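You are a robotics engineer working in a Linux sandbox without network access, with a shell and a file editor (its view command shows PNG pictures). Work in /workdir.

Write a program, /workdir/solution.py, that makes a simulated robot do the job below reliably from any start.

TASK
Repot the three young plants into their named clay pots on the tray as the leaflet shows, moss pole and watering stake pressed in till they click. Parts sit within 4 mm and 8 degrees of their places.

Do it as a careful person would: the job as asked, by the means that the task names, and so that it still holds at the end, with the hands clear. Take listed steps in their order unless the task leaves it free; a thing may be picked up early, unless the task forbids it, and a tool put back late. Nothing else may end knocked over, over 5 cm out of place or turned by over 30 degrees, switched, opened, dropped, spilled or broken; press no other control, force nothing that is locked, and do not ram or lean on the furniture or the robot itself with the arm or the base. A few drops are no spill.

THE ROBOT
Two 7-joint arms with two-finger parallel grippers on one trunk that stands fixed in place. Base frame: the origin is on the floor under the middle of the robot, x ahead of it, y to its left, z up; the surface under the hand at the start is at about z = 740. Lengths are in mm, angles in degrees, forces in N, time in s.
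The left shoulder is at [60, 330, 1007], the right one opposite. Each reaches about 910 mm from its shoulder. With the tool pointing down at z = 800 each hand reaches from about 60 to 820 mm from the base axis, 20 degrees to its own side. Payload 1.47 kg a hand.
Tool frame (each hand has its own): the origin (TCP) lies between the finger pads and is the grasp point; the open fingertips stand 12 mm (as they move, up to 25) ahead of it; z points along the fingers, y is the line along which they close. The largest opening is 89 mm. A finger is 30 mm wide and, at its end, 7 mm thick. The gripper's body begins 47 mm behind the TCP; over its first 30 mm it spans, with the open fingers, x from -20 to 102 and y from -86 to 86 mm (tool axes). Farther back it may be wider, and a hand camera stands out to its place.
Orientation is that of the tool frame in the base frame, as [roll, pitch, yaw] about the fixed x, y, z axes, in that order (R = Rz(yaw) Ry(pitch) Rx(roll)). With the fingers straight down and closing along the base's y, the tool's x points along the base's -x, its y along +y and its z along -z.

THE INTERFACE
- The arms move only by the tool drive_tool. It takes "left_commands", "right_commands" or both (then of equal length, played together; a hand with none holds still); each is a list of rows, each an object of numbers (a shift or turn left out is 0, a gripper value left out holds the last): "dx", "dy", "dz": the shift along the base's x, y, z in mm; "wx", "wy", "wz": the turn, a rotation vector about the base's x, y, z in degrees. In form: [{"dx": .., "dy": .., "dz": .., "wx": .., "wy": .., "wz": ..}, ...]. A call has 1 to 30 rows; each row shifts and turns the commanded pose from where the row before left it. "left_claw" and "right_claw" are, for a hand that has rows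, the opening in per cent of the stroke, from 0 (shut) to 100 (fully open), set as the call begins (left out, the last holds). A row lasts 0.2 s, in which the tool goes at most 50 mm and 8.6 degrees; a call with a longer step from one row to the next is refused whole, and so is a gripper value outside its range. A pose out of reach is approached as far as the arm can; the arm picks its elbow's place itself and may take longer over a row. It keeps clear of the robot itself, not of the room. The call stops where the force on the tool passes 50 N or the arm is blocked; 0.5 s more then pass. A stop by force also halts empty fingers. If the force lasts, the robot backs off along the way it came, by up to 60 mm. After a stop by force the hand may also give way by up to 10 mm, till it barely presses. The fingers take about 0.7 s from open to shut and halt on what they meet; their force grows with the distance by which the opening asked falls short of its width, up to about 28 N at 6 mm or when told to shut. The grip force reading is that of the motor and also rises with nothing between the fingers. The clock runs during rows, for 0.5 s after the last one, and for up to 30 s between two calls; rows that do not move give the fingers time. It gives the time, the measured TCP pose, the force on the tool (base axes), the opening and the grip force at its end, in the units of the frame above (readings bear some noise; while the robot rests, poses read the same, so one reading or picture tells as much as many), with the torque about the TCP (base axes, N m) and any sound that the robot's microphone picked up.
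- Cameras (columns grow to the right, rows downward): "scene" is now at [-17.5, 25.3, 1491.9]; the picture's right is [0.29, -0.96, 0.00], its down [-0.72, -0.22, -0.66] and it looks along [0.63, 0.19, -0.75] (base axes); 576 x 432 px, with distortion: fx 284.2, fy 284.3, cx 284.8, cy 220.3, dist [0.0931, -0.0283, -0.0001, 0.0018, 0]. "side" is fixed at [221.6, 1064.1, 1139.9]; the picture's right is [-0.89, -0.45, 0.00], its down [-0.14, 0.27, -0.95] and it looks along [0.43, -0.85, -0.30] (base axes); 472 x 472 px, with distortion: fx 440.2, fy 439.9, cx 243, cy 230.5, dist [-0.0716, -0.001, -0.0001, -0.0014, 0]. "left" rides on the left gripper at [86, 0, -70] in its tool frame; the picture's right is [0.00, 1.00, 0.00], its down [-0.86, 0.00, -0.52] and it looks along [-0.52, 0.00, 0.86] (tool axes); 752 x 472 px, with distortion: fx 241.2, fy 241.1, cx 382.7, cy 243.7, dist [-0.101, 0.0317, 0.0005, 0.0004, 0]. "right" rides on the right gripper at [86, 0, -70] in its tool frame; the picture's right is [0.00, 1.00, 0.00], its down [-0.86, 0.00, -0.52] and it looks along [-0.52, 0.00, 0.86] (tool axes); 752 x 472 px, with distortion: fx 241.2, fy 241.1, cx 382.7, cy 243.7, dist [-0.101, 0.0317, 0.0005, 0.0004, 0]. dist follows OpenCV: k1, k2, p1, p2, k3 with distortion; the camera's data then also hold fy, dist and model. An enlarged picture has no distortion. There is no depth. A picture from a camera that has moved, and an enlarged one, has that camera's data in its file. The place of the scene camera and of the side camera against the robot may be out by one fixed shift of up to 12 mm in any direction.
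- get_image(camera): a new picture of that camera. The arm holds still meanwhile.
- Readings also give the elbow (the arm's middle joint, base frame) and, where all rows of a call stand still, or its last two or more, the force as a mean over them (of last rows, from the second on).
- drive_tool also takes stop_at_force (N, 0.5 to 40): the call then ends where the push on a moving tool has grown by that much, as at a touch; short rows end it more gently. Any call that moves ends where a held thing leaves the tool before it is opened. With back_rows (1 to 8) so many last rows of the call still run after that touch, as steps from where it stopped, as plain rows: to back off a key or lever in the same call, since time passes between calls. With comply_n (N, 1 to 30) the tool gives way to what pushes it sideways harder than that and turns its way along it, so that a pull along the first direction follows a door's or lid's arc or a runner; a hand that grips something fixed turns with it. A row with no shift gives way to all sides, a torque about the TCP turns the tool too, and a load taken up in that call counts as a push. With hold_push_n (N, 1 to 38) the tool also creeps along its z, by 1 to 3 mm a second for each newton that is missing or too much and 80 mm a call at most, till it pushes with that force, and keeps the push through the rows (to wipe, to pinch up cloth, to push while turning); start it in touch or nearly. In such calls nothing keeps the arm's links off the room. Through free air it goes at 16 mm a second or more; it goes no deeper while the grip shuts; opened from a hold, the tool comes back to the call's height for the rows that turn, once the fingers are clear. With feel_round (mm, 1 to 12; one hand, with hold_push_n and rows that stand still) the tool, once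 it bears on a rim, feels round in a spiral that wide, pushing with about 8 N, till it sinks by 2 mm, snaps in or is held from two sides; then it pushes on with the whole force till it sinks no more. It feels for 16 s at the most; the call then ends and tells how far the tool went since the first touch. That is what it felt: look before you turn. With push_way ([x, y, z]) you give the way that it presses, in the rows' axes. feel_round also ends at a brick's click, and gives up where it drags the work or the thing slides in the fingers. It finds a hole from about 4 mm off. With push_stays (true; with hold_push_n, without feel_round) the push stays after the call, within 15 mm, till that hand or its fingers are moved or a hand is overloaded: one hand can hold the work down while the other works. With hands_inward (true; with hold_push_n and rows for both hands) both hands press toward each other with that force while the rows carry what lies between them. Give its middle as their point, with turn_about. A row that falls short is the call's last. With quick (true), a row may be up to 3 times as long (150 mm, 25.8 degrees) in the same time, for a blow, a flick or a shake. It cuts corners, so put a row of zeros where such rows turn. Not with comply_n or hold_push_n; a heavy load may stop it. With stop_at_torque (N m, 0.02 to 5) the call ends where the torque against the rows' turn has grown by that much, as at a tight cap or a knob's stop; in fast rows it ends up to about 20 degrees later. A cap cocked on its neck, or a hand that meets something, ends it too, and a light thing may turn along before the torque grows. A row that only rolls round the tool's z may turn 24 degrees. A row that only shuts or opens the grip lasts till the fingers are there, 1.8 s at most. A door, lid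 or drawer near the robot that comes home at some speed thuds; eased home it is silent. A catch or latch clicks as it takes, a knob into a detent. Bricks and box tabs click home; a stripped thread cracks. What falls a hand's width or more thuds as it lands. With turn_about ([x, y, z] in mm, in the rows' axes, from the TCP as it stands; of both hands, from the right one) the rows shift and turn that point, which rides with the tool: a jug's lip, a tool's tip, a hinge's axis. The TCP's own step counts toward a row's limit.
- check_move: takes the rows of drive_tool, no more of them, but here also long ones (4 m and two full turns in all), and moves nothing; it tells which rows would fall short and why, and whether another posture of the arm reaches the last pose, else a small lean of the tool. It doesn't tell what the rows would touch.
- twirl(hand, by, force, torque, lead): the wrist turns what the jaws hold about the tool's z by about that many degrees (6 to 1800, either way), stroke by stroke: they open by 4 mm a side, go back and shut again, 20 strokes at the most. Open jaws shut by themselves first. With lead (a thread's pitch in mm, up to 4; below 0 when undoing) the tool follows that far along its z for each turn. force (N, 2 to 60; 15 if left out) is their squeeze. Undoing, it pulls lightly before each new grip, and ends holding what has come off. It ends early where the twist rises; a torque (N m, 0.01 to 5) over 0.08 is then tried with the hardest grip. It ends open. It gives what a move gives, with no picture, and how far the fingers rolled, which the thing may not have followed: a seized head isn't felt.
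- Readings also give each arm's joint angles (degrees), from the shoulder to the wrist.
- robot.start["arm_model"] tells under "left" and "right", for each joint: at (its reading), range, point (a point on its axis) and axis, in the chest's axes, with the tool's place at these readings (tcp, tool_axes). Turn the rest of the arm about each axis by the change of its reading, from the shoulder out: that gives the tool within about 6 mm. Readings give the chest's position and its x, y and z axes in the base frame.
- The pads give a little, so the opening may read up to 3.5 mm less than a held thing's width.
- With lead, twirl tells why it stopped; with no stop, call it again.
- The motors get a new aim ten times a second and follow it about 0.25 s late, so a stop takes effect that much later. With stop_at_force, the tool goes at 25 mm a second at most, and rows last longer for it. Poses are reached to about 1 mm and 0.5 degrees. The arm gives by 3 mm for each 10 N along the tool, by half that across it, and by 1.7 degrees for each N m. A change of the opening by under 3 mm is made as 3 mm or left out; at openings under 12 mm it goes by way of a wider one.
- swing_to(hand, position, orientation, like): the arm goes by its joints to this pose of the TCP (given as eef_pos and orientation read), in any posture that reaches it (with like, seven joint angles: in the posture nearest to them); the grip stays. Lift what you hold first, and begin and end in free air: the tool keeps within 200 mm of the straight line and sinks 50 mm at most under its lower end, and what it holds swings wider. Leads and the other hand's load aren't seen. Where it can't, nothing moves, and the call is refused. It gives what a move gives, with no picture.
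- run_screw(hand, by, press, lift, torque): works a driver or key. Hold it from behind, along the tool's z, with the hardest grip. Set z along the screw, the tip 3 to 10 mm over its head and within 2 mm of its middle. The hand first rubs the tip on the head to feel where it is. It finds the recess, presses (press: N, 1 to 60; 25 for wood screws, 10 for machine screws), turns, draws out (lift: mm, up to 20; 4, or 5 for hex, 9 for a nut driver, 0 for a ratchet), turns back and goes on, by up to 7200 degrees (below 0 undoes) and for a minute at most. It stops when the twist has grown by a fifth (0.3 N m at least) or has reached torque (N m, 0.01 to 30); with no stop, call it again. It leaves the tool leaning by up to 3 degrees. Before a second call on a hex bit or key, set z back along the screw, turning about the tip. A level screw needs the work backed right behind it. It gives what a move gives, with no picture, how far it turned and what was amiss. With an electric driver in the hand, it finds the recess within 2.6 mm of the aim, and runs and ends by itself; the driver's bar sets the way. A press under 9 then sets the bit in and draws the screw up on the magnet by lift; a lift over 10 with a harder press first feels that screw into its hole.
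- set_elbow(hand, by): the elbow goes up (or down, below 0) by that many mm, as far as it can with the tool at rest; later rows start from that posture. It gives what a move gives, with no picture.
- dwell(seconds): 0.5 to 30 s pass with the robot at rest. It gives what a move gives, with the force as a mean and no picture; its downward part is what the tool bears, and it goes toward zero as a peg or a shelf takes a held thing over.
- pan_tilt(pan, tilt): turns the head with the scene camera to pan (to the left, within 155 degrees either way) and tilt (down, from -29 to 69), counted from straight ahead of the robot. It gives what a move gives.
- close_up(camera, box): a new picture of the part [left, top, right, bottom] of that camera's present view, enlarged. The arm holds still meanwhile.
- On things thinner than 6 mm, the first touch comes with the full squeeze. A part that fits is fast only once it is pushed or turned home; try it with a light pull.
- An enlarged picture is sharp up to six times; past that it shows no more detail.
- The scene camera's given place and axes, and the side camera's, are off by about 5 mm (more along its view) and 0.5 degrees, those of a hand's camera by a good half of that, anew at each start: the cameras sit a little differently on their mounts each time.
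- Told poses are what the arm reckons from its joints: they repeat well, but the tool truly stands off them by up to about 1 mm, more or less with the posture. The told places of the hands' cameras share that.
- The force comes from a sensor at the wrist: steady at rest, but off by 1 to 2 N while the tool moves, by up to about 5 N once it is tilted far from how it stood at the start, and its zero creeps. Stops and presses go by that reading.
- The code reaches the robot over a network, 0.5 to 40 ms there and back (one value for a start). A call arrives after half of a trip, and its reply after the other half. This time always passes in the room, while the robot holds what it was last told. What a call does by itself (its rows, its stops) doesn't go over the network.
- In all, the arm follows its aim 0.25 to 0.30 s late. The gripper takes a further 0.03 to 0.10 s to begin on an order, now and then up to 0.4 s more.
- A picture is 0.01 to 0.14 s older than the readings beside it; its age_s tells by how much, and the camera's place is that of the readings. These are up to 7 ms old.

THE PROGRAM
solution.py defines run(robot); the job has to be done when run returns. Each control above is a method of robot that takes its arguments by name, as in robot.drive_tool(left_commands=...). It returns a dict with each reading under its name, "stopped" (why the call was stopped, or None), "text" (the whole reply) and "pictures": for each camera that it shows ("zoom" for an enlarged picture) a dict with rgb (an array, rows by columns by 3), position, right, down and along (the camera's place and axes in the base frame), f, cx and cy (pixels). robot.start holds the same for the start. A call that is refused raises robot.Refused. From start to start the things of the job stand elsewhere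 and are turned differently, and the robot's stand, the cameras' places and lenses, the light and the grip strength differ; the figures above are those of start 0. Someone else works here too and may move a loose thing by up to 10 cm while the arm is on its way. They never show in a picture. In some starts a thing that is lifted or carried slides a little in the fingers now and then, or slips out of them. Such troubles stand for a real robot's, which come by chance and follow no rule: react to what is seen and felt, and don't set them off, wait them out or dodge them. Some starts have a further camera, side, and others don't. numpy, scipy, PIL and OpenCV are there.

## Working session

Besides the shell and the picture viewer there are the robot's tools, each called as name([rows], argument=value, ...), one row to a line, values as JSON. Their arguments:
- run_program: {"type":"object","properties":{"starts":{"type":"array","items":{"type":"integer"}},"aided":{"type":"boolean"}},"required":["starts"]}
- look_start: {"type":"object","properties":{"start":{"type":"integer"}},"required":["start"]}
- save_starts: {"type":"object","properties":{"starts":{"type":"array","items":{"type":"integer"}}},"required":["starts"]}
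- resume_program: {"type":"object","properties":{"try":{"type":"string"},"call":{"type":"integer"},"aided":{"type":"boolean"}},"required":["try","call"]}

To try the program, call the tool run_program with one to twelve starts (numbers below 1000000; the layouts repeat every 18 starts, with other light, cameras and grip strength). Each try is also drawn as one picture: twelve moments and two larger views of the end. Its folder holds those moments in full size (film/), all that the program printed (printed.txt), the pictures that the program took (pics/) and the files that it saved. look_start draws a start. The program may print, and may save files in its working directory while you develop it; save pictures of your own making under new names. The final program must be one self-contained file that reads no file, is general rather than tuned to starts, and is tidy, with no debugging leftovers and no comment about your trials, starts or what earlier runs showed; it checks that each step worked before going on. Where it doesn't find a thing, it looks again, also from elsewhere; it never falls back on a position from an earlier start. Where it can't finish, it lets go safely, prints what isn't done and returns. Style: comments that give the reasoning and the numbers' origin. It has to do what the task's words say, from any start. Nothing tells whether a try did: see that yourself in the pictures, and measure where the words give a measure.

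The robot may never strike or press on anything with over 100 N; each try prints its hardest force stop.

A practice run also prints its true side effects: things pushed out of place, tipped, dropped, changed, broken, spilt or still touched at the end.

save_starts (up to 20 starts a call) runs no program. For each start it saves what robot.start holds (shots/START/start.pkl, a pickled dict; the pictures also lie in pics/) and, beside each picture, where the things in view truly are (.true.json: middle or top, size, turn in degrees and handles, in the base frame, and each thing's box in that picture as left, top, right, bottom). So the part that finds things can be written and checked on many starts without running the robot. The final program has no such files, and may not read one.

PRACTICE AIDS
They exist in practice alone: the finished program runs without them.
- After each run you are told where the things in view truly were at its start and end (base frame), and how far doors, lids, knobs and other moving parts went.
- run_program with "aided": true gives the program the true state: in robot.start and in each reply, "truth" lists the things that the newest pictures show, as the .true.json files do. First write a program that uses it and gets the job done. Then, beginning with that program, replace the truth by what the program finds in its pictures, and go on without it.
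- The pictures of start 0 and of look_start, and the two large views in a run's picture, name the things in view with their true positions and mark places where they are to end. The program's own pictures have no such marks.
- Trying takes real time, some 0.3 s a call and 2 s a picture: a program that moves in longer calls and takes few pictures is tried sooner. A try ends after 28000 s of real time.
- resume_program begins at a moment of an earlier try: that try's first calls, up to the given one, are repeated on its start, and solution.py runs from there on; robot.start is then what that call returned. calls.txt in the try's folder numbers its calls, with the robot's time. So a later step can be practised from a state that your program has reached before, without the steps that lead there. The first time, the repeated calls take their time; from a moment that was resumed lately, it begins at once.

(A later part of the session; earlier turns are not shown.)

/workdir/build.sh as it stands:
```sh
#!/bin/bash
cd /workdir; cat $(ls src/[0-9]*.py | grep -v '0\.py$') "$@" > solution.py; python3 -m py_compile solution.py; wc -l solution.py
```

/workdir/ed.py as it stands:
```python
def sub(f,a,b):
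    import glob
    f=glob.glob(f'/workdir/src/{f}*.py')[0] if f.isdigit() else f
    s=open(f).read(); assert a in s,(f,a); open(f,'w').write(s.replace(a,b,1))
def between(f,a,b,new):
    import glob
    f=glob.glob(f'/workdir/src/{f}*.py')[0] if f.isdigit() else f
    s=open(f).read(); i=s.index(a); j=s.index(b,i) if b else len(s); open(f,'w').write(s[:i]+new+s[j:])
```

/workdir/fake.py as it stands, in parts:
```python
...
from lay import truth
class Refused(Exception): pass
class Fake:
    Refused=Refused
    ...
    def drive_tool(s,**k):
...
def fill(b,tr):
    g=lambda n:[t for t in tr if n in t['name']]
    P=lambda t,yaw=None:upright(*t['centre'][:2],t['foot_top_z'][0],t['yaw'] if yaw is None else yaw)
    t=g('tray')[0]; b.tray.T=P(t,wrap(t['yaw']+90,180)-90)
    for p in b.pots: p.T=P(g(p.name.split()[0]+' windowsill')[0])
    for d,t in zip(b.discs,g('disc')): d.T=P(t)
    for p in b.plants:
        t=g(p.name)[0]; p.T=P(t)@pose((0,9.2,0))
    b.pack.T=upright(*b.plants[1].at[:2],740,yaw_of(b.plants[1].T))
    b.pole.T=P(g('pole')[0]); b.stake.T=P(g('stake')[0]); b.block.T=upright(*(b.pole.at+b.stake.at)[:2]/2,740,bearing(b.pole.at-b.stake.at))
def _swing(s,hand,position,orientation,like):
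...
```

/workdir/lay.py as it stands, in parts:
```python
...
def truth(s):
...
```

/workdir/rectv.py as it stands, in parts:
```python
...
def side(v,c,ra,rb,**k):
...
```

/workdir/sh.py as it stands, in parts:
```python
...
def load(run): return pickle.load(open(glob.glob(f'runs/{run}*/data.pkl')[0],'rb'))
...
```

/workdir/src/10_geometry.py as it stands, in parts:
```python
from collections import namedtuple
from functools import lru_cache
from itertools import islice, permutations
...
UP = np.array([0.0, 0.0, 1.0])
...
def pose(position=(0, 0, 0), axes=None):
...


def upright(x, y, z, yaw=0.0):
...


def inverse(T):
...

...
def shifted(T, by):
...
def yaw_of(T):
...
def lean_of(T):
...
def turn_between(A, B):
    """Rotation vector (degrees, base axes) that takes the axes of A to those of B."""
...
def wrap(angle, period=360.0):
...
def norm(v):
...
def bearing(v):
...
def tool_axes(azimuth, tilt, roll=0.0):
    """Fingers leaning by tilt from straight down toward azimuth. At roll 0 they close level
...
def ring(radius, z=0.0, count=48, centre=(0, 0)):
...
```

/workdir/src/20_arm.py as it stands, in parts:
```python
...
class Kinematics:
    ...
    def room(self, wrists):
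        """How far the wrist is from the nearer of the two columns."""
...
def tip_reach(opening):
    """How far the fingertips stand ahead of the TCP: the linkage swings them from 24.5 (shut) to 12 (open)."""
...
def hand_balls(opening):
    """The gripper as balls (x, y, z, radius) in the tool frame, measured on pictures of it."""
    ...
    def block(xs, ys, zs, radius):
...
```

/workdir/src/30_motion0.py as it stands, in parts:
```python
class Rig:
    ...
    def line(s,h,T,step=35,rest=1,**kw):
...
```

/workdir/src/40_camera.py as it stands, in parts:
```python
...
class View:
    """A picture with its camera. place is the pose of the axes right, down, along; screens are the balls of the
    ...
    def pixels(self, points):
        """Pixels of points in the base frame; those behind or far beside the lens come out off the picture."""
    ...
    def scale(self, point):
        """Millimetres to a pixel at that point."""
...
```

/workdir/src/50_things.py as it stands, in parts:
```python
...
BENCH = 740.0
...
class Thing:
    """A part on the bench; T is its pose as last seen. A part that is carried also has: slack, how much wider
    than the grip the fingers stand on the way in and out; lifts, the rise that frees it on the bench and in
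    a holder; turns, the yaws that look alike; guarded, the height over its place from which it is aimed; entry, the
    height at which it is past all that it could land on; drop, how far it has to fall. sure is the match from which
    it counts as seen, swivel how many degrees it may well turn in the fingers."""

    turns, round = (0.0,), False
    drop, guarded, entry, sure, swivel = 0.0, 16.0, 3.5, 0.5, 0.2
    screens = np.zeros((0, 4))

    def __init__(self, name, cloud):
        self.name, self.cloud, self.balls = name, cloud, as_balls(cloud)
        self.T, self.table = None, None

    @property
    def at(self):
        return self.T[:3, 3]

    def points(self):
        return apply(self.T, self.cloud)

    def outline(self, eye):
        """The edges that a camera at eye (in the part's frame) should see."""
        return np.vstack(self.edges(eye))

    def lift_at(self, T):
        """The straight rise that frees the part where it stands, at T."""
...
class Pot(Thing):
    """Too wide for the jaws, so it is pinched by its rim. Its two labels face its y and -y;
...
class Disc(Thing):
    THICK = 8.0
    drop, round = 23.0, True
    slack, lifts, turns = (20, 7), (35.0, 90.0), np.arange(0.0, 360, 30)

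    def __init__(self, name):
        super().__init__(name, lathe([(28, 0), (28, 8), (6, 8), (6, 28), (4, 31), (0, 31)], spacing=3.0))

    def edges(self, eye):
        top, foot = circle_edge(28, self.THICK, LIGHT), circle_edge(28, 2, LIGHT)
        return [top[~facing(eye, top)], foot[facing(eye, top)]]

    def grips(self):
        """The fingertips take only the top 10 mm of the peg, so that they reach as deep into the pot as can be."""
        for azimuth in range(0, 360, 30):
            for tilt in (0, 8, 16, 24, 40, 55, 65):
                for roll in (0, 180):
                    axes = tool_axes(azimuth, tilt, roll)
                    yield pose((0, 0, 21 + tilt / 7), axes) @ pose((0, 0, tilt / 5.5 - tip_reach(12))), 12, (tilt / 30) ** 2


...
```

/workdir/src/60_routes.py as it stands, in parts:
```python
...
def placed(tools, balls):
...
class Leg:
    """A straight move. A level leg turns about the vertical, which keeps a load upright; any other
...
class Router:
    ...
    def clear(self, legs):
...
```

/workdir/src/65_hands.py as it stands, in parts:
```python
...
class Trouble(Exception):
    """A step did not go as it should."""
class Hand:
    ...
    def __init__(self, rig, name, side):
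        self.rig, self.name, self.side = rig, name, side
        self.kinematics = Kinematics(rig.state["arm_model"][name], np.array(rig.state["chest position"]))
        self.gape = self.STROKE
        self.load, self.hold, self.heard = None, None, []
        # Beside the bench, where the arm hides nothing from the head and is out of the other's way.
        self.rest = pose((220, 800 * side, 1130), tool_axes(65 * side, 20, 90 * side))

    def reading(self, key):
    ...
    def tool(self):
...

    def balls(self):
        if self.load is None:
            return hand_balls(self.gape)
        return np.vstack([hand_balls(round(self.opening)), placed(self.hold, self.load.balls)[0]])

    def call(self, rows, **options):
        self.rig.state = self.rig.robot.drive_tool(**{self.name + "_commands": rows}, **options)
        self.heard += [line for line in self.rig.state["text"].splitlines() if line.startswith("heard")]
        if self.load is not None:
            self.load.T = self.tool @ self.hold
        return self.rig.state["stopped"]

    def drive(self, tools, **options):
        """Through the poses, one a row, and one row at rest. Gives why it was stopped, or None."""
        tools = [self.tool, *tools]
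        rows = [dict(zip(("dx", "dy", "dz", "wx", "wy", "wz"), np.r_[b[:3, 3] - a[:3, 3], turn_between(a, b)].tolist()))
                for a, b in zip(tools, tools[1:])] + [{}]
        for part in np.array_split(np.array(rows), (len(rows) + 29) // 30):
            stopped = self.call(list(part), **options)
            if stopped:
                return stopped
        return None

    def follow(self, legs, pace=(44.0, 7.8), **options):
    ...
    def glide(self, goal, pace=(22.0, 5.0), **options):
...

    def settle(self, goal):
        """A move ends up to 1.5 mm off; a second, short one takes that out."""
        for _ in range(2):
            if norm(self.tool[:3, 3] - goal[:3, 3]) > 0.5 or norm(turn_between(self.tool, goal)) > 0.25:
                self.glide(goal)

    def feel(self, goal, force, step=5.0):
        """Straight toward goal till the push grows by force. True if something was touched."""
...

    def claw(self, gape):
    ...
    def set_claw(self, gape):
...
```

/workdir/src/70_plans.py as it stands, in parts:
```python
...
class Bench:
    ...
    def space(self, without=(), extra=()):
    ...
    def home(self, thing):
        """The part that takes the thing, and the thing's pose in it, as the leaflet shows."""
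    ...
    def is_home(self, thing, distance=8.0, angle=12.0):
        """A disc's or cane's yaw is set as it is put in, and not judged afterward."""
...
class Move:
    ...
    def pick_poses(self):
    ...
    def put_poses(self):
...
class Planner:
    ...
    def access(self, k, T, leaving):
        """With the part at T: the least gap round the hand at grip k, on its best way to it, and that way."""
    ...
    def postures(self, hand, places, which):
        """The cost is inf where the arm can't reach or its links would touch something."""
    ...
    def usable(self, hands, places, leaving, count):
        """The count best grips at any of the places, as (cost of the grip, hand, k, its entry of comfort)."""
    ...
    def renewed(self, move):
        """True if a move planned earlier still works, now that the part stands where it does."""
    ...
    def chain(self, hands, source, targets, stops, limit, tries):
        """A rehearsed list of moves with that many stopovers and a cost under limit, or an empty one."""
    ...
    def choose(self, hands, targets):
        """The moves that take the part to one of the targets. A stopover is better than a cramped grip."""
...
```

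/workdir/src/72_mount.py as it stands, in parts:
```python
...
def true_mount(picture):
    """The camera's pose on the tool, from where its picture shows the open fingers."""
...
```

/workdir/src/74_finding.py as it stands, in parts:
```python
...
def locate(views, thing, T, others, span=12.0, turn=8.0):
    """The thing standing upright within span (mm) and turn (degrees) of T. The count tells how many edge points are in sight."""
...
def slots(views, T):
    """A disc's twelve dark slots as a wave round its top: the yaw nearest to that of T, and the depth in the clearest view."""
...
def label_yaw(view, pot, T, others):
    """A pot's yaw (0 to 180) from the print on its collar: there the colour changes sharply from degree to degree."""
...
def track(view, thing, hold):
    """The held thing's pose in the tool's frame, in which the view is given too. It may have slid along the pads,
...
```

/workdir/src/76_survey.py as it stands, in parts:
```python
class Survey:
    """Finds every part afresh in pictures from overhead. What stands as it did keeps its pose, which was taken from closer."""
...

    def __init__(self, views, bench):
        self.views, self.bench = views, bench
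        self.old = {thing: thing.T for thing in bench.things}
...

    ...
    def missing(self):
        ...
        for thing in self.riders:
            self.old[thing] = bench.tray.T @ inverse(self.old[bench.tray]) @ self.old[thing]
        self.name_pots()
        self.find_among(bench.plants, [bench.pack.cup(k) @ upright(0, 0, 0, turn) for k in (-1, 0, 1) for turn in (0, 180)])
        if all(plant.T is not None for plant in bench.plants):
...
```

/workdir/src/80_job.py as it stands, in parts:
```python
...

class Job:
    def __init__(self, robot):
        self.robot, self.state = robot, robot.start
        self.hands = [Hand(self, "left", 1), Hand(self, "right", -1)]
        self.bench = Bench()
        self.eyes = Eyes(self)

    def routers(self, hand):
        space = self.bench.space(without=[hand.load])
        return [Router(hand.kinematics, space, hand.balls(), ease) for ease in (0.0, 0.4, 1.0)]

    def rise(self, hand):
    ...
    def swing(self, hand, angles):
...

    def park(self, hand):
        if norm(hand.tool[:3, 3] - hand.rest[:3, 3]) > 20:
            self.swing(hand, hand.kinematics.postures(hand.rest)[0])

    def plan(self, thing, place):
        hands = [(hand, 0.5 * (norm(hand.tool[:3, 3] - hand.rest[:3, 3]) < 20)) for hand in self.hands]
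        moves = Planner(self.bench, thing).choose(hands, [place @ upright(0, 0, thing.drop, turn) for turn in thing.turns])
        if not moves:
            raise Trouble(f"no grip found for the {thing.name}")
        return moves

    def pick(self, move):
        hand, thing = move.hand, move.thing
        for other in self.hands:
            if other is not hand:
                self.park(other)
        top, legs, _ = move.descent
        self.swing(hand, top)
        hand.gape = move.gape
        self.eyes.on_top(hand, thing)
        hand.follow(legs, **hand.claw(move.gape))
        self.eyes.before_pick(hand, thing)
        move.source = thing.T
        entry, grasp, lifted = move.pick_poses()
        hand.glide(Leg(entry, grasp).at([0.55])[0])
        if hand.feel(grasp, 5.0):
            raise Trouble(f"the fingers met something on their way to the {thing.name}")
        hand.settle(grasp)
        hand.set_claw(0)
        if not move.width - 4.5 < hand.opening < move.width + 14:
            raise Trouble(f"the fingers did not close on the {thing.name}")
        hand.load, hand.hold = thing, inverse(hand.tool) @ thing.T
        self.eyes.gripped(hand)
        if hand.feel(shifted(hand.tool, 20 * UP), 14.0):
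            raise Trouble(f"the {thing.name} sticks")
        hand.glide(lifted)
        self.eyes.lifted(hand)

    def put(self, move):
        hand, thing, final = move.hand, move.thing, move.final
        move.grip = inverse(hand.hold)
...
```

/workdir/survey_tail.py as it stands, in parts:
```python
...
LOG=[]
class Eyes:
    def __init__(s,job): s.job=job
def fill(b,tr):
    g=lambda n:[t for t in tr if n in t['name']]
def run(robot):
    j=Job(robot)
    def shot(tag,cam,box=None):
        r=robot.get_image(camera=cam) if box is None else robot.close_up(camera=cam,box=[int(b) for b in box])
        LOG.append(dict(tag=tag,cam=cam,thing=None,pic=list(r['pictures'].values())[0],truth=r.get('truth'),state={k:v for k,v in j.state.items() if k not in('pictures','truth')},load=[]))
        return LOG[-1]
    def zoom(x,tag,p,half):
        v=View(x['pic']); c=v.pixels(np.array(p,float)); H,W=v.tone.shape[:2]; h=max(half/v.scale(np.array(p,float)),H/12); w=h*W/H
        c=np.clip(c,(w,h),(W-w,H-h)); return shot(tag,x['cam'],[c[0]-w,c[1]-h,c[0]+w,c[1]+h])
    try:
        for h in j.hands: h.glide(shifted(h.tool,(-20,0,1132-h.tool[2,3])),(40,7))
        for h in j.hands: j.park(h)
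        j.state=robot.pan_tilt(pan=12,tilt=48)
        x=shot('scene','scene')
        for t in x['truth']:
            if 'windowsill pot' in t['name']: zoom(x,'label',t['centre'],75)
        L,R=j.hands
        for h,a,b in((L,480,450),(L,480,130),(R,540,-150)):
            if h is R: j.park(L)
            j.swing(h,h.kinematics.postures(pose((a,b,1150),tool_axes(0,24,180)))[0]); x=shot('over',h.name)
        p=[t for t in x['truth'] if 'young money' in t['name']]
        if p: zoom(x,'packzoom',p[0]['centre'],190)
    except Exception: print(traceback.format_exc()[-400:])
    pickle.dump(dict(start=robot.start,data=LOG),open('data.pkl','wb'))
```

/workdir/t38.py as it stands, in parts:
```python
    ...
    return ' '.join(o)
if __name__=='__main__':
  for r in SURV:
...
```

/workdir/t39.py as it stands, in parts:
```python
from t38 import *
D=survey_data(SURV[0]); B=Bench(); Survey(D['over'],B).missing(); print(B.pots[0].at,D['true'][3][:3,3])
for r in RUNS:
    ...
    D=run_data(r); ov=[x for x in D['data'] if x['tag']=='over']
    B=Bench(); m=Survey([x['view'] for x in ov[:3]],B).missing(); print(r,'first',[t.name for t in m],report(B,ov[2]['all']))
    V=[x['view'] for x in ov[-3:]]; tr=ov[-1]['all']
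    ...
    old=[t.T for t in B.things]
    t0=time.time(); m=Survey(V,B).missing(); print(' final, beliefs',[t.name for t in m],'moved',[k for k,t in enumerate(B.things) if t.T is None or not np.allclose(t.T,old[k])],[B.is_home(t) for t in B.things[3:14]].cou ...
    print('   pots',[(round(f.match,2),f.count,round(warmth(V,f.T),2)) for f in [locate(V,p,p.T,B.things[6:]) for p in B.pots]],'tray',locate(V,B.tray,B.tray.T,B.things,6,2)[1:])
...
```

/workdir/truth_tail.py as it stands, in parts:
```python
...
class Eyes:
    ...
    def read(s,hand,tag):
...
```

```bash
cd /workdir && python3 - <<'EOF'
from ed import *
sub('76','''    def __init__(self, views, bench):
        self.views, self.bench = views, bench''','''    def __init__(self, bench, views):
        self.bench, self.views = bench, views''')
sub('76','''            self.old[thing] = bench.tray.T @ inverse(self.old[bench.tray]) @ self.old[thing]
''','''            self.old[thing] = bench.tray.T @ inverse(self.old[bench.tray]) @ self.old[thing]
        self.old[bench.tray] = bench.tray.T
''')
for f in ('t38.py','t39.py'):
    import re
    s=open(f).read(); s=s.replace("Survey(D['over'],B)","Survey(B,D['over'])").replace("Survey(V,B)","Survey(B,V)").replace("Survey([x['view'] for x in ov[:3]],B)","Survey(B,[x['view'] for x in ov[:3]])"); open(f,'w').write(s)
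sub('50','drop, guarded, entry, sure, swivel = 0.0, 16.0, 3.5, 0.5, 0.2','drop, guarded, entry, sure, swivel = 0.0, 16.0, 5.5, 0.5, 0.2')
sub('50','    drop, round = 23.0, True','    drop, entry, round = 23.0, 10.0, True')
sub('65','''        self.load, self.hold, self.heard = None, None, []
''','''        # The part in the fingers, its pose in the tool's frame, and the pose to back out to from round a part.
        self.load, self.hold, self.exit = None, None, None
        self.clicked = False
''')
between('65','    def call(self','    def drive(','''    def call(self, rows, **options):
        self.rig.state = self.rig.robot.drive_tool(**{self.name + "_commands": rows}, **options)
        self.clicked |= any(line.startswith("heard") and "snap" in line for line in self.rig.state["text"].splitlines())
        if self.load is not None:
            self.load.T = self.tool @ self.hold
            # The thinnest thing that is held, a pot's rim, reads 10.5 mm.
            if self.opening < 6:
                lost, self.load, self.load.T = self.load, None, None
                raise Trouble(f"the {lost.name} slipped out of the fingers")
        return self.rig.state["stopped"]

''')
sub('65','lost, self.load, self.load.T = self.load, None, None','lost, self.load.T, self.load = self.load, None, None')
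between('65','    def settle(','    def feel(','''    def settle(self, goal, within=0.5):
        """A move ends up to 1.5 mm off; a second, short one takes that out."""
        for _ in range(2):
            if norm(self.tool[:3, 3] - goal[:3, 3]) > within or norm(turn_between(self.tool, goal)) > within / 2:
                self.glide(goal)

''')
open('src/78_eyes.py','w').write('''

class Eyes:
    """Takes the pictures, and keeps the model of the bench true to them."""

    # Where the hands look down from, as (hand, x, y); the second round only where something is missing.
    POSTS = (((0, 500, 450), (0, 500, 130), (1, 540, -150)), ((0, 450, 620), (0, 640, 290), (1, 640, 20), (1, 480, -330)))

    def __init__(self, job):
        self.job, self.robot, self.bench = job, job.robot, job.bench
        self.mounts = {hand: true_mount(job.state["pictures"][hand.name]) for hand in job.hands}
        self.faint, self.unread = set(), set()

    @staticmethod
    def picture(reply):
        return next(iter(reply["pictures"].values()))

    def look(self, hand):
        """A new picture, with its camera placed in the base frame and in the tool's."""
        picture = self.picture(self.robot.get_image(camera=hand.name))
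        mount, balls = self.mounts[hand], hand_balls(round(hand.opening))
        return View(picture, hand.tool @ mount, placed(hand.tool, balls)[0]), View(picture, mount, balls)

    def survey(self):
        survey = Survey(self.bench, [])
        for posts in self.POSTS:
            for k, x, y in posts:
                hand = self.job.hands[k]
                # Leaning by 24 degrees, the hand has its camera look nearly straight down.
                self.job.lead(hand, hand.kinematics.postures(pose((x, y, 1150), tool_axes(0, 24, 180)))[0])
                hand.set_claw(Hand.STROKE)
                survey.views.append(self.look(hand)[0])
            missing = survey.missing()
            if not missing:
                break
        moved = {thing for thing in self.bench.things if thing.T is not survey.old[thing]}
        self.faint -= moved
        self.unread |= moved & set(self.bench.pots)
        if missing:
            raise Trouble("not to be found: " + ", ".join(thing.name for thing in missing))

    def read_labels(self):
        """The head sees the collars from the side. Its place is known less well, so each pot is sought anew in its picture."""
        pots = [pot for pot in self.bench.pots if pot in self.unread]
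        if not pots:
            return
        self.job.park_both()
        self.job.state = self.robot.pan_tilt(pan=12, tilt=48)
        whole = View(self.picture(self.robot.get_image(camera="scene")))
        size = np.array(whole.tone.shape[1::-1])
        for pot in pots:
            middle = pot.at + Pot.HEIGHT / 2 * UP
            half = size * max(75 / whole.scale(middle) / size[1], 1 / 12)
            centre = np.clip(whole.pixels(middle), half, size - half)
            view = View(self.picture(self.robot.close_up(camera="scene", box=[int(edge) for edge in (*centre - half, *centre + half)])))
            fix = locate([view], pot, pot.T, self.bench.things, 30)
            if fix.match > 0.4:
                pot.T = upright(*pot.at, label_yaw(view, pot, fix.T, self.bench.things))
                self.unread.remove(pot)

    def check(self, view, thing, span, enough):
        """Looks for a standing part round its last place, and corrects that: fully where enough edge points are in sight.
        Gives their number if the part is there, minus that if it is gone, and 0 if the picture doesn't tell."""
        fix = locate([view], thing, thing.T, self.bench.things, span, 3 if thing is self.bench.tray else 10)
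        if fix.count < 25 or fix.match < thing.sure:
            return -fix.count * (fix.count >= 25 and fix.match < 0.7 * thing.sure)
        yaw, depth = slots([view], fix.T) if isinstance(thing, Disc) else (0, 0)
        seen = upright(*fix.T[:3, 3], yaw if depth > 0.02 else yaw_of(fix.T))
        thing.T = Leg(thing.T, seen, True).at([min((fix.count - 20) / (enough - 20), 1)])[0]
        return fix.count

    def miss(self, thing):
        """The alarm is raised once. If the survey then finds the part where it was, it is merely hard to see from close by."""
        if thing not in self.faint:
            self.faint.add(thing)
            raise Trouble(f"the {thing.name} is not where it was")

    def find(self, hand, thing, span):
        if self.check(self.look(hand)[0], thing, span, 30) < 0:
            self.miss(thing)

    def watch(self, hand, holder):
        """Looks how the load sits in the fingers, and where its holder is. The load may hide most of that; then the tray
        vouches for it. Changes under 2.5 mm and 1.2 degrees are within the noise of these fits."""
        view, inner = self.look(hand)
        fix = track(inner, hand.load, hand.hold)
        slid = norm((fix.T - hand.hold)[:3, 3]) > 2.5 or norm(turn_between(fix.T, hand.hold)) > 1.2
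        if slid and fix.match > hand.load.sure and fix.count >= 25:
            hand.hold, hand.load.T = fix.T, hand.tool @ fix.T
        if holder is not None:
            evidence = self.check(view, holder, 12, 60)
            if -80 < evidence <= 0 and holder is not self.bench.tray:
                support = self.check(view, self.bench.tray, 12, 60)
                evidence = support if support > 0 else evidence + support
            if evidence < -35:
                self.miss(holder)
''')
between('80','    def park(self',None,'''    def park(self, hand):
        if not hand.at_rest:
            self.swing(hand, hand.kinematics.postures(hand.rest)[0])

    def park_both(self):
        for hand in self.hands:
            self.park(hand)

    def lead(self, hand, angles):
        """Swings an arm to a posture over the bench, with the other out of its way."""
        self.park(self.hands[hand is self.hands[0]])
        self.swing(hand, angles)

    # ------------------------------------------------------------ one move

    def pick(self, move):
        hand, thing, self.move = move.hand, move.thing, move
        top, legs, _ = move.descent
        self.lead(hand, top)
        hand.gape = move.gape
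        hand.follow(legs, **hand.claw(move.gape))
        self.eyes.find(hand, thing, 15)
        move.source = thing.T
        hand.exit, grasp, _ = move.pick_poses()
        hand.settle(hand.exit, 2.0)
        if hand.feel(grasp, 5.0):
            raise Trouble(f"the fingers met something on their way to the {thing.name}")
        # Someone may have moved it while the hand came in.
        self.eyes.find(hand, thing, 6)
        move.source = thing.T
        _, grasp, lifted = move.pick_poses()
        hand.settle(grasp, 1.0)
        hand.set_claw(0)
        if not move.width - 4.5 < hand.opening < move.width + 14:
            raise Trouble(f"the fingers did not close on the {thing.name}")
        # The jaws have pushed it to their middle.
        hand.load, hand.hold = thing, shifted(inverse(hand.tool) @ thing.T, (0, -(inverse(hand.tool) @ grasp)[1, 3], 0))
        way_back, hand.exit = hand.exit, None
        if hand.feel(shifted(hand.tool, 20 * UP), 14.0):
            hand.load, hand.exit, thing.T = None, way_back, move.source
            raise Trouble(f"the {thing.name} sticks")
        if isinstance(thing, Pot):
            self.eyes.unread.add(thing)
        hand.glide(lifted)

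    def carry(self, move):
        hand, (above, seat, _) = move.hand, move.put_poses()
        ways = (router.carry(hand.angles, hand.tool, above, [seat])[0] for router in self.routers(hand))
        legs = next((legs for legs in ways if legs is not None), None)
        if legs is None:
            raise Trouble(f"no free way to carry the {move.thing.name}")
        if legs:
            hand.follow(legs, (32.0, 7.0))

    def aim(self, move):
        """Takes a look, and gives the tool's pose that puts the load on its target. A lean that the load has taken in
        the fingers is made up for as far as there is room for the hand; the pot's cone rights the rest."""
        hand, thing = move.hand, move.thing
        holder, place = self.bench.home(thing) if move.final else (None, None)
        self.eyes.watch(hand, holder)
        if move.final:
            move.target = self.bench.home(thing)[1] @ inverse(place) @ move.target
        plain = move.target @ move.grip
        plain = shifted(plain, (move.target - plain @ hand.hold)[:3, 3])
        seats = Leg(move.target @ inverse(hand.hold), plain).at([0, 0.5, 1])
        gaps = self.bench.space([thing]).gaps(placed(seats, hand_balls(move.width)))
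        return seats[np.argmax(gaps >= min(gaps[-1] - 1, 1))]

    def lower(self, move):
        """Feels the load down into its place. Where it lands on an edge, it is looked at again and tried a little aside."""
        hand, thing = move.hand, move.thing
        above, lift = hand.tool, thing.lift_at(move.target)
        blocked = False
        if lift > thing.guarded + 25:
            seat = self.aim(move)
            hand.settle(shifted(seat, lift * UP), 3.0)
            blocked = hand.feel(shifted(seat, thing.guarded * UP), 6.0)
        for aside in () if blocked else (*np.zeros((2, 3)), *ring(4.0, 0, 6), *ring(7.5, 0, 10)):
            seat = shifted(self.aim(move), aside)
            hand.settle(shifted(seat, thing.guarded * UP), 0.7)
            falls = move.final and thing.drop
            if not hand.feel(shifted(seat, (0 if falls else -9) * UP), 4.0, 3.0) and not falls:
                break
            if hand.tool[2, 3] < seat[2, 3] + thing.entry:
                return
            hand.glide(shifted(seat, thing.guarded * UP))
        hand.feel(above, 10.0)
        raise Trouble(f"the {thing.name} does not go into its place")

    @staticmethod
    def press(hand):
        """A cane clicks at about 15 N. Where the hand goes down and the force doesn't come, the cane slides in the fingers."""
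        for force in (17.0, 21.0, 26.0):
            if hand.clicked or not hand.feel(shifted(hand.tool, -14 * UP), force, 1.5):
                break

    def thumb(self, hand, cane):
        """Pushes on the cane's top with the lower edge of the shut fingertips, which needs no friction."""
        axes, start = hand.tool[:3, :3], hand.tool
        edge = axes @ (13 * np.clip(-4 * axes[2, 0], -1, 1), 0, tip_reach(0))
        over = pose(cane.at + (cane.length + 12) * UP - edge, axes)
        beside = shifted(start, max(over[2, 3] - start[2, 3], 0) * UP)
        hand.set_claw(0)
        if not (hand.feel(beside, 6.0) or hand.feel(over, 6.0)) and hand.feel(shifted(over, -20 * UP), 4.0, 3.0):
            self.press(hand)
            hand.glide(over)
        hand.feel(beside, 6.0)

    def let_go(self, move):
        """The way out is planned from the grip as it was taken, so a hand that has slid goes back there, barely open."""
        hand, thing = move.hand, move.thing
        stand = upright(*thing.at[:2], move.target[2, 3], yaw_of(thing.T))
        hand.load, thing.T, planned = None, shifted(stand, -thing.drop * move.final * UP), stand @ move.grip
        if norm((planned - hand.tool)[:3, 3]) > 3.5 or norm(turn_between(planned, hand.tool)) > 2:
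            hand.set_claw(min(hand.opening + 10, move.release))
            hand.feel(planned, 4.0)
        hand.exit = hand.tool @ pose(move.way_out)
        self.back_out(hand, move.release)

    @staticmethod
    def back_out(hand, gape):
        goal, hand.exit = hand.exit, None
        hand.set_claw(gape)
        if hand.feel(goal, 8.0):
            raise Trouble(f"the {hand.name} hand met something on its way out")

    def put(self, move):
        hand, thing = move.hand, move.thing
        self.carry(move)
        hand.clicked, clicks = False, move.final and isinstance(thing, Cane)
        self.lower(move)
        if clicks:
            self.press(hand)
            if hand.clicked:
                self.fast.add(thing)
        self.let_go(move)
        self.eyes.find(hand, thing, 10)
        if clicks and not hand.clicked:
            self.thumb(hand, thing)
            if not hand.clicked:
                raise Trouble(f"the {thing.name} did not click")
            self.fast.add(thing)

    # ------------------------------------------------------------ after trouble

    def put_back(self, move):
        """Where it came from, else on a free spot nearby; failing that, it is lowered gently where it is."""
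        hand, thing, planner = move.hand, move.thing, Planner(self.bench, move.thing)
        spots = [upright(*T[:3, 3], yaw_of(thing.T)) for T in planner.spots if yaw_of(T) == 0 and not isinstance(thing, Cane)]
        move.final = False
        for target in [move.source, *sorted(spots, key=lambda T: norm(T[:3, 3] - thing.at))[:5]]:
            way_out = planner.access(move.k, target, True)[1]
            if way_out is not None:
                move.target, move.way_out = target, way_out
                try:
                    return self.put(move)
                except Trouble:
                    if hand.load is None:
                        raise
        hand.feel(shifted(hand.tool, (BENCH - 5 - thing.at[2]) * UP), 4.0)
        move.target = thing.T
        return self.let_go(move)

    def free_hands(self):
        for hand in self.hands:
            if hand.load is not None:
                self.put_back(self.move)
            elif hand.exit is not None:
                self.back_out(hand, self.move.gape)

    # ------------------------------------------------------------ the steps

    def plan(self, thing):
        hands, place = [(hand, 0.5 * hand.at_rest) for hand in self.hands], self.bench.home(thing)[1]
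        moves = Planner(self.bench, thing).choose(hands, [place @ upright(0, 0, thing.drop, turn) for turn in thing.turns])
        if not moves:
            raise Trouble(f"no grip found for the {thing.name}")
        return moves

    def bring(self, thing):
        """Takes a part home, if need be by way of stopovers on the bench where the grip is changed."""
        moves = []
        for _ in range(5):
            if not (moves and Planner(self.bench, thing).renewed(moves[0])):
                moves = self.plan(thing)
            move = moves.pop(0)
            self.pick(move)
            self.put(move)
            if move.final:
                break
        if not self.bench.is_home(thing):
            raise Trouble(f"the {thing.name} does not sit in its place")

    def set_aside(self):
        """A disc that lies so close to the tray that the pots would leave no room for the hand is moved away first."""
        bench, hands = self.bench, [(hand, 0) for hand in self.hands]
        for disc in filter(self.is_open, bench.discs):
            now = [pot.T for pot in bench.pots]
            for pot in bench.pots:
                pot.T = bench.home(pot)[1]
            hemmed_in = not Planner(bench, disc).usable(hands, [disc.T], False, 1)
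            for pot, T in zip(bench.pots, now):
                pot.T = T
            if hemmed_in:
                planner = Planner(bench, disc)
                for move in planner.chain(hands, disc.T, [T for T in planner.spots if T[0, 3] < 600], 0, np.inf, 20):
                    move.final = False
                    self.pick(move)
                    self.put(move)

    def is_open(self, thing):
        return not self.bench.is_home(thing) or isinstance(thing, Cane) and thing not in self.fast

    def open_parts(self):
        """What is still to do, in the leaflet's order. The plants go in from the right, which leaves the hands most room."""
        bench = self.bench
        return [thing for thing in (*bench.pots, *bench.discs, *bench.plants[::-1], *bench.canes) if self.is_open(thing)]

    def place_pots(self):
        """Their labels are read before, and again in the rings, where a pot that has turned in the fingers is set right."""
        bench = self.bench
        self.eyes.read_labels()
        if any(map(self.is_open, bench.pots)):
            self.set_aside()
        for angle in (6.0, 5.0, 6.0):
            for pot, plant in zip(bench.pots, bench.plants):
                if not bench.is_home(pot, angle=angle) and (self.is_open(pot) or self.is_open(plant)):
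                    self.bring(pot)
            self.eyes.read_labels()

    def do_steps(self):
        self.place_pots()
        for thing in self.open_parts():
            self.bring(thing)
            # The task allows 4 mm and 8 degrees, of which the measuring takes some.
            if isinstance(thing, Plant) and not self.bench.is_home(thing, 3.5, 5.0):
                self.bring(thing)

    def work(self):
        """Round by round: look at all, then do what is open. Trouble ends a round; the same one thrice ends the work."""
        troubles = []
        for _ in range(self.ROUNDS):
            try:
                self.free_hands()
                self.eyes.survey()
                if not self.open_parts():
                    return
                self.do_steps()
            except (Trouble, self.robot.Refused) as trouble:
                print(f"Looking again, as {trouble}.")
                troubles.append(str(trouble))
                if troubles.count(str(trouble)) == 3:
                    return

    def withdraw(self):
        for step in (self.free_hands, *(partial(self.park, hand) for hand in self.hands)):
            try:
                step()
            except (Trouble, self.robot.Refused) as trouble:
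                print(f"While withdrawing: {trouble}.")


def run(robot):
    job = Job(robot)
    job.work()
    job.withdraw()
    left = job.open_parts()
    print("Not in place: " + ", ".join(thing.name for thing in left) + "." if left else "All three plants are repotted.")
''')
sub('80','''class Job:
    def __init__(self, robot):''','''class Job:
    ROUNDS = 14

    def __init__(self, robot):''')
sub('80','''        self.eyes = Eyes(self)
''','''        self.eyes = Eyes(self)
        # The move under way, and the canes that were heard to click.
        self.move, self.fast = None, set()

    # ------------------------------------------------------------ the arms in free air
''')
sub('10','from functools import lru_cache','from functools import lru_cache, partial')
sub('65','''    def balls(self):''','''    @property
    def at_rest(self):
        return norm(self.tool[:3, 3] - self.rest[:3, 3]) < 20

    def balls(self):''')
EOF
./build.sh
cat > t10.py <<'EOF'
from fake import *
import dev
G=dev.Job.__init__.__globals__
def describe(m):
    z=m.grip[:3,2]; return '%s%d/%d'%(m.hand.name[0].upper(),round(bearing(z)),round(np.degrees(np.arccos(-z[2]))))
class FakeSurvey:
    def __init__(s,b,v): s.b=b; s.views=v; s.old={t:t.T for t in b.things}
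    def missing(s):
        if s.b.tray.T is None: fill(s.b,truth(N))
        return []
G['Survey']=FakeSurvey
Eyes.look=lambda s,h:(None,None); Eyes.find=Eyes.watch=lambda *a:None
def rl(s):
    if s.unread: s.job.park_both(); s.unread.clear()
Eyes.read_labels=rl
Hand.opening=property(lambda h:h.gape if h.gape else h.rig.move.width)
_feel=Hand.feel
def feel(h,goal,force,step=5.):
    if step<=3 and h.load is not None:
        if step==3 and not h.load.drop*h.rig.move.final: goal=shifted(goal,9*UP)
        if step==3: _feel(h,goal,force,step)
        else: h.clicked=True
        return True
    return _feel(h,goal,force,step)
Hand.feel=feel
_put=Job.put
def put(s,move):
    t=move.thing; print(' ',t.name[:4],describe(move),'' if move.final else 'STOP',end=';'); _put(s,move)
Job.put=put
if __name__=='__main__':
  for N in map(int,sys.argv[1:]):
    print('start',N,end=''); T0=time.process_time(); f=Fake(N); run(f); print('   cpu',round(time.process_time()-T0),'t',round(f.t),flush=True)
EOF
python3 - <<'EOF'
from ed import *
sub('fake.py',"    b.pole.T=P(g('pole')[0]); b.stake.T=P(g('stake')[0]); b.block.T=upright(*(b.pole.at+b.stake.at)[:2]/2,740,bearing(b.pole.at-b.stake.at))","""    pole,stake=b.canes; pole.T=P(g('pole')[0]); stake.T=P(g('stake')[0]); b.block.T=upright(*(pole.at+stake.at)[:2]/2,740,bearing(pole.at-stake.at))
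    Ts=sorted((d.T for d in b.discs),key=lambda T:-T[1,3])
    for d,T in zip(b.discs,Ts): d.T=T
    b.leaflet.T=upright(LEAF[0],LEAF[1],740,LEAF[2]) if LEAF else upright(b.tray.at[0]+105,b.tray.at[1]+150,740,-90)""")
sub('fake.py',"class Refused(Exception): pass","class Refused(Exception): pass\nLEAF=None")
EOF
cat lay.py | head -20; timeout 400 python3 t10.py 0 2>&1 | cut -c1-600 | tail
```

```text
1998 solution.py
from dev import *
def truth(s):
    out={}
    for f in sorted(glob.glob(f'/workdir/shots/{s}/pics/*.true.json')):
        j=json.load(open(f)); j=j['things'] if isinstance(j,dict) else j
        for t in j: out[(t['name'],tuple(t['centre']))]=t
    return list(out.values())
if __name__=='__main__':
    print(sorted({t['name'] for s in range(18) for t in truth(s)}))
    sh={'windowsill tray':'TR','terracotta windowsill pot':'pT','cream windowsill pot':'pC','slate windowsill pot':'pS','drain disc':'d','young monstera':'mon'}
    for s in range(18):
        T=truth(s); L=[]
        for t in sorted(T,key=lambda t:t['name']):
            n=t['name']
            k=sh.get(n) or ('pack' if 'nursery' in n else 'blk' if 'block' in n else 'pole' if 'pole' in n else 'LF' if 'leaflet' in n else None)
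            if k: L.append('%s(%d,%d%s)'%(k,t['centre'][0],t['centre'][1],'' if k in('d','pole') else ',%d'%t['yaw']))
        print(s,' '.join(L))
    for t in truth(0): print(t['name'],t['centre'],t['size'],t['yaw'],t['foot_top_z'])
start 0  terr L0/10 ;  crea L30/10 ;  slat L135/10 ;  drai L0/8 ;  drai L30/8 ;  drai L0/8 ;  elep L-81/30 ;  mone R15/75 STOP;  mone L45/75 ;  mons R45/75 STOP;  mons L-90/45 STOP;  mons L45/85 ;  moss L120/45 ;  wate L105/15 ;All three plants are repotted.
   cpu 39 t 471
```

```bash
cd /workdir && (timeout 1500 python3 t10.py 1 2 3 4 5 6 7 8 9 10 11 12 13 14 15 16 17 > o10.txt 2>&1 &) ; cat > log_tail.py <<'EOF'


import pickle, time, traceback
LOG=[]; CALLS=[]; OUT=open('log.txt','w')
def say(*a): print(*a,file=OUT,flush=True)
NAMES=['tray','pack','block','terracotta w','cream w','slate w','disc','disc','disc','monstera','money','ear','pole','stake']
class Spy:
    def __init__(s,r): s.r=r; s.start=r.start; s.Refused=r.Refused; s.truth=r.start.get('truth'); s.job=None
    def __getattr__(s,n):
        def f(**k):
            r=getattr(s.r,n)(**k); s.truth=r.get('truth'); j=s.job
            CALLS.append(dict(name=n,args={a:b for a,b in k.items() if 'commands' not in a},hand=[a[0] for a in k if 'commands' in a],**{a:b for a,b in r.items() if a not in('pictures','truth')}))
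            if n in('get_image','close_up'):
                LOG.append(dict(tag=TAG[0],cam=k['camera'],call=len(CALLS),thing=j.move and j.bench.things.index(j.move.thing),pic=list(r['pictures'].values())[0],truth=r.get('truth') or [],state={a:b for a,b in j.state.items() if a not in('pictures','truth')},belief=[t.T for t in j.bench.things],load=[(h.load and j.bench.things.index(h.load),h.hold,h.gape) for h in j.hands]))
            h=[l for l in r['text'].split('\n') if l.startswith('heard')]
            if h: say('   HEARD',h,len(CALLS))
            if r.get('stopped') and 'touch' not in r['stopped']: say('   STOP',len(CALLS),r['stopped'][:150])
            return r
        return f
TAG=['']
def true_pose(thing):
    j=SPY.job; k=j.bench.things.index(thing)
    c=[t for t in SPY.truth or [] if k<14 and NAMES[k] in t['name'] and 'cedar' not in t['name']]
    if not c or thing.T is None: return ''
    t=min(c,key=lambda t:norm(np.array(t['centre'][:2])-thing.at[:2]))
    T=upright(*t['centre'][:2],t['foot_top_z'][0],t['yaw'])@pose((0,9.2*isinstance(thing,Plant),0))
    per=360/len(thing.turns) if k>2 else 180
    return 'err %s y%d%s'%((thing.at-T[:3,3]).round().astype(int),round(wrap(yaw_of(thing.T)-t['yaw'],per)) if k<12 else 0,' TILT %s'%t['tilt'] if t['tilt']>1 else '')
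def wrapm(cls,name,before=None,after=None):
    g=getattr(cls,name); static=isinstance(cls.__dict__[name],staticmethod)
    def f(*a,**k):
        c=before(*a,**k) if before else None
        r=g(*a,**k)
        if after: after(r,c,*a,**k)
        return r
    setattr(cls,name,staticmethod(f) if static else f)
def tag(t): return lambda *a,**k:TAG.__setitem__(0,t)
def head(): return 'c%d t%d'%(len(CALLS),SPY.job.state['t'])
def pk(j,m):
    g=m.grip; say('---',m.thing.name,m.hand.name,'az %d tilt %d %s'%(bearing(g[:3,2]),180-lean_of(g),'t' if g[2,0]>0 else ''),'final' if m.final else 'STOPOVER %s'%m.target[:2,3],head())
wrapm(Job,'pick',pk,lambda r,c,j,m:say('  lifted',head(),'op',m.hand.opening,'gf',m.hand.reading('grasp_force')))
wrapm(Eyes,'find',lambda e,h,t,s:TAG.__setitem__(0,{15:'entry',6:'grasp',10:'out'}[s]))
wrapm(Eyes,'watch',lambda e,h,o:(TAG.__setitem__(0,'near'),h.hold)[1],lambda r,c,e,h,o:say('    load',('SLID %s %s'%((h.hold-c)[:3,3].round(1),turn_between(c,h.hold).round(1))) if h.hold is not c else '',true_pose(h.load)))
wrapm(Eyes,'check',lambda e,v,t,*a:t.T,lambda r,c,e,v,t,*a:say('   ',TAG[0],'p%d'%(len(LOG)-1),t.name[:12],'ev',r,'moved',(t.T-c)[:2,3].round(1),'y%.0f'%wrap(yaw_of(t.T)-yaw_of(c)),true_pose(t)))
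wrapm(Eyes,'survey',lambda e:(TAG.__setitem__(0,'over'),say('=== survey',head())),lambda r,c,e:say('  ',head(),'open',[e.bench.things.index(t) for t in e.job.open_parts()],[t.at[:2].round().astype(int).tolist() for t in e.bench.things]))
wrapm(Eyes,'read_labels',lambda e:(TAG.__setitem__(0,'label'),[p.T for p in e.bench.pots],len(e.unread))[1:],lambda r,c,e:c[1] and say('=== labels',head(),[round(wrap(yaw_of(p.T)-yaw_of(T),180)) for p,T in zip(e.bench.pots,c[0])],[round(wrap(yaw_of(p.T)-yaw_of(e.bench.tray.T),180)) for p in e.bench.pots],'unread',len(e.unread)))
def fl(r,c,h,goal,force,step=5.):
    if r or step<=3: say('    feel',force,'stop' if r else 'free','short',(h.tool-goal)[:3,3].round(1),'F',h.reading('contact_force'),'c%d'%len(CALLS))
wrapm(Hand,'feel',None,fl)
_ti=Trouble.__init__
def ti(s,*a): _ti(s,*a); say('!!! TROUBLE',*a,head())
Trouble.__init__=ti
_ji=Job.__init__
def ji(s,r): SPY.job=s; _ji(s,r)
Job.__init__=ji
_run=run
def run(robot):
    global SPY
    SPY=Spy(robot)
    try: _run(SPY)
    except Exception: traceback.print_exc(file=OUT); print(traceback.format_exc()[-400:])
    say('END',head(),'cpu',round(time.process_time()))
    pickle.dump(dict(start=robot.start,data=LOG,calls=CALLS),open('data.pkl','wb')); OUT.close()
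EOF
./build.sh log_tail.py; python3 - <<'EOF'
import pickle,collections
D=pickle.load(open('runs/023_start3/data.pkl','rb'))
print(collections.Counter(__import__('re').sub(r'[\d.]+','N',c['stopped']) for c in D['calls'] if c.get('stopped')))
EOF
```

```text
2061 solution.py
Counter({"stopped in row N (left hand): the force on the tool changed by as much as was asked; the commanded pose now lies on the row's line, as far along as the tool got": 13, "stopped in row N (right hand): the force on the tool changed by as much as was asked; the commanded pose now lies on the row's line, as far along as the tool got": 2})
```

```bash
cd /workdir && sed -i "s/'touch' not in r\['stopped'\]/'as was asked' not in r['stopped']/" log_tail.py && ./build.sh log_tail.py && cat o10.txt | cut -c1-300
```

```text
2061 solution.py
```

run_program(starts=[1], aided=true)

```text
start 1: the program ran to its end; ended at 757 s after 406 calls; force stops 0; side effects: none; picture: runs/025_start1/film.png
truly, at the start (base frame, mm): windowsill tray middle [728.0, 67.0, 750.0], turned -89.0 degrees; terracotta windowsill pot middle [740.0, 418.0, 790.0], turned -91.0 degrees; drain disc middle [550.0, 157.0, 755.0], turned 18.0 degrees; young monstera middle [797.0, -236.0, 861.0], turned 24.0 degrees; cream windowsill pot middle [482.0, 494.0, 790.0], turned 152.0 degrees; drain disc middle [586.0, 14.0, 755.0], turned -6.0 degrees; young money tree middle [692.0, -284.0, 856.0], turned 24.0 degrees; slate windowsill pot middle [418.0, 184.0, 790.0], turned -19.0 degrees; drain disc middle [386.0, -42.0, 755.0], turned -78.0 degrees; young elephant ear middle [587.0, -330.0, 872.0], turned 24.0 degrees; moss pole middle [589.0, -92.0, 857.0], turned -93.0 degrees; watering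 stake middle [529.0, -88.0, 808.0], turned -93.0 degrees; cane block middle [559.0, -90.0, 759.0], turned -93.0 degrees; nursery pack middle [688.0, -275.0, 777.0], turned -66.0 degrees
truly, at the end (base frame, mm): windowsill tray middle [728.0, 67.0, 750.0], turned -89.0 degrees; terracotta windowsill pot middle [726.0, 204.0, 794.0], turned -88.0 degrees; drain disc middle [728.0, 204.0, 764.0], turned 29.0 degrees; young monstera middle [421.0, -120.0, 853.0], turned -39.0 degrees; cream windowsill pot middle [727.0, 67.0, 794.0], turned 93.0 degrees; drain disc middle [729.0, 66.0, 764.0], turned 0.0 degrees; young money tree middle [717.0, 67.0, 865.0], turned -90.0 degrees; slate windowsill pot middle [729.0, -69.0, 794.0], turned -89.0 degrees; drain disc middle [731.0, -69.0, 764.0], turned -61.0 degrees; young elephant ear middle [731.0, -77.0, 881.0], turned 21.0 degrees; moss pole middle [589.0, -92.0, 857.0], turned -93.0 degrees; watering stake middle [529.0, -88.0, 808.0], turned -93.0 degrees
truly, parts that move: brown carton right bottom flap turns from 90 (shut) to 0 (open) degrees: -0 at the start, -0 to -0 on the way, -0 at the end
Looking again, as the cream pot is not where it was.
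Looking again, as the monstera does not go into its place.
Looking again, as the monstera does not go into its place.
Looking again, as the monstera does not go into its place.
Not in place: monstera, moss pole, watering stake.
```

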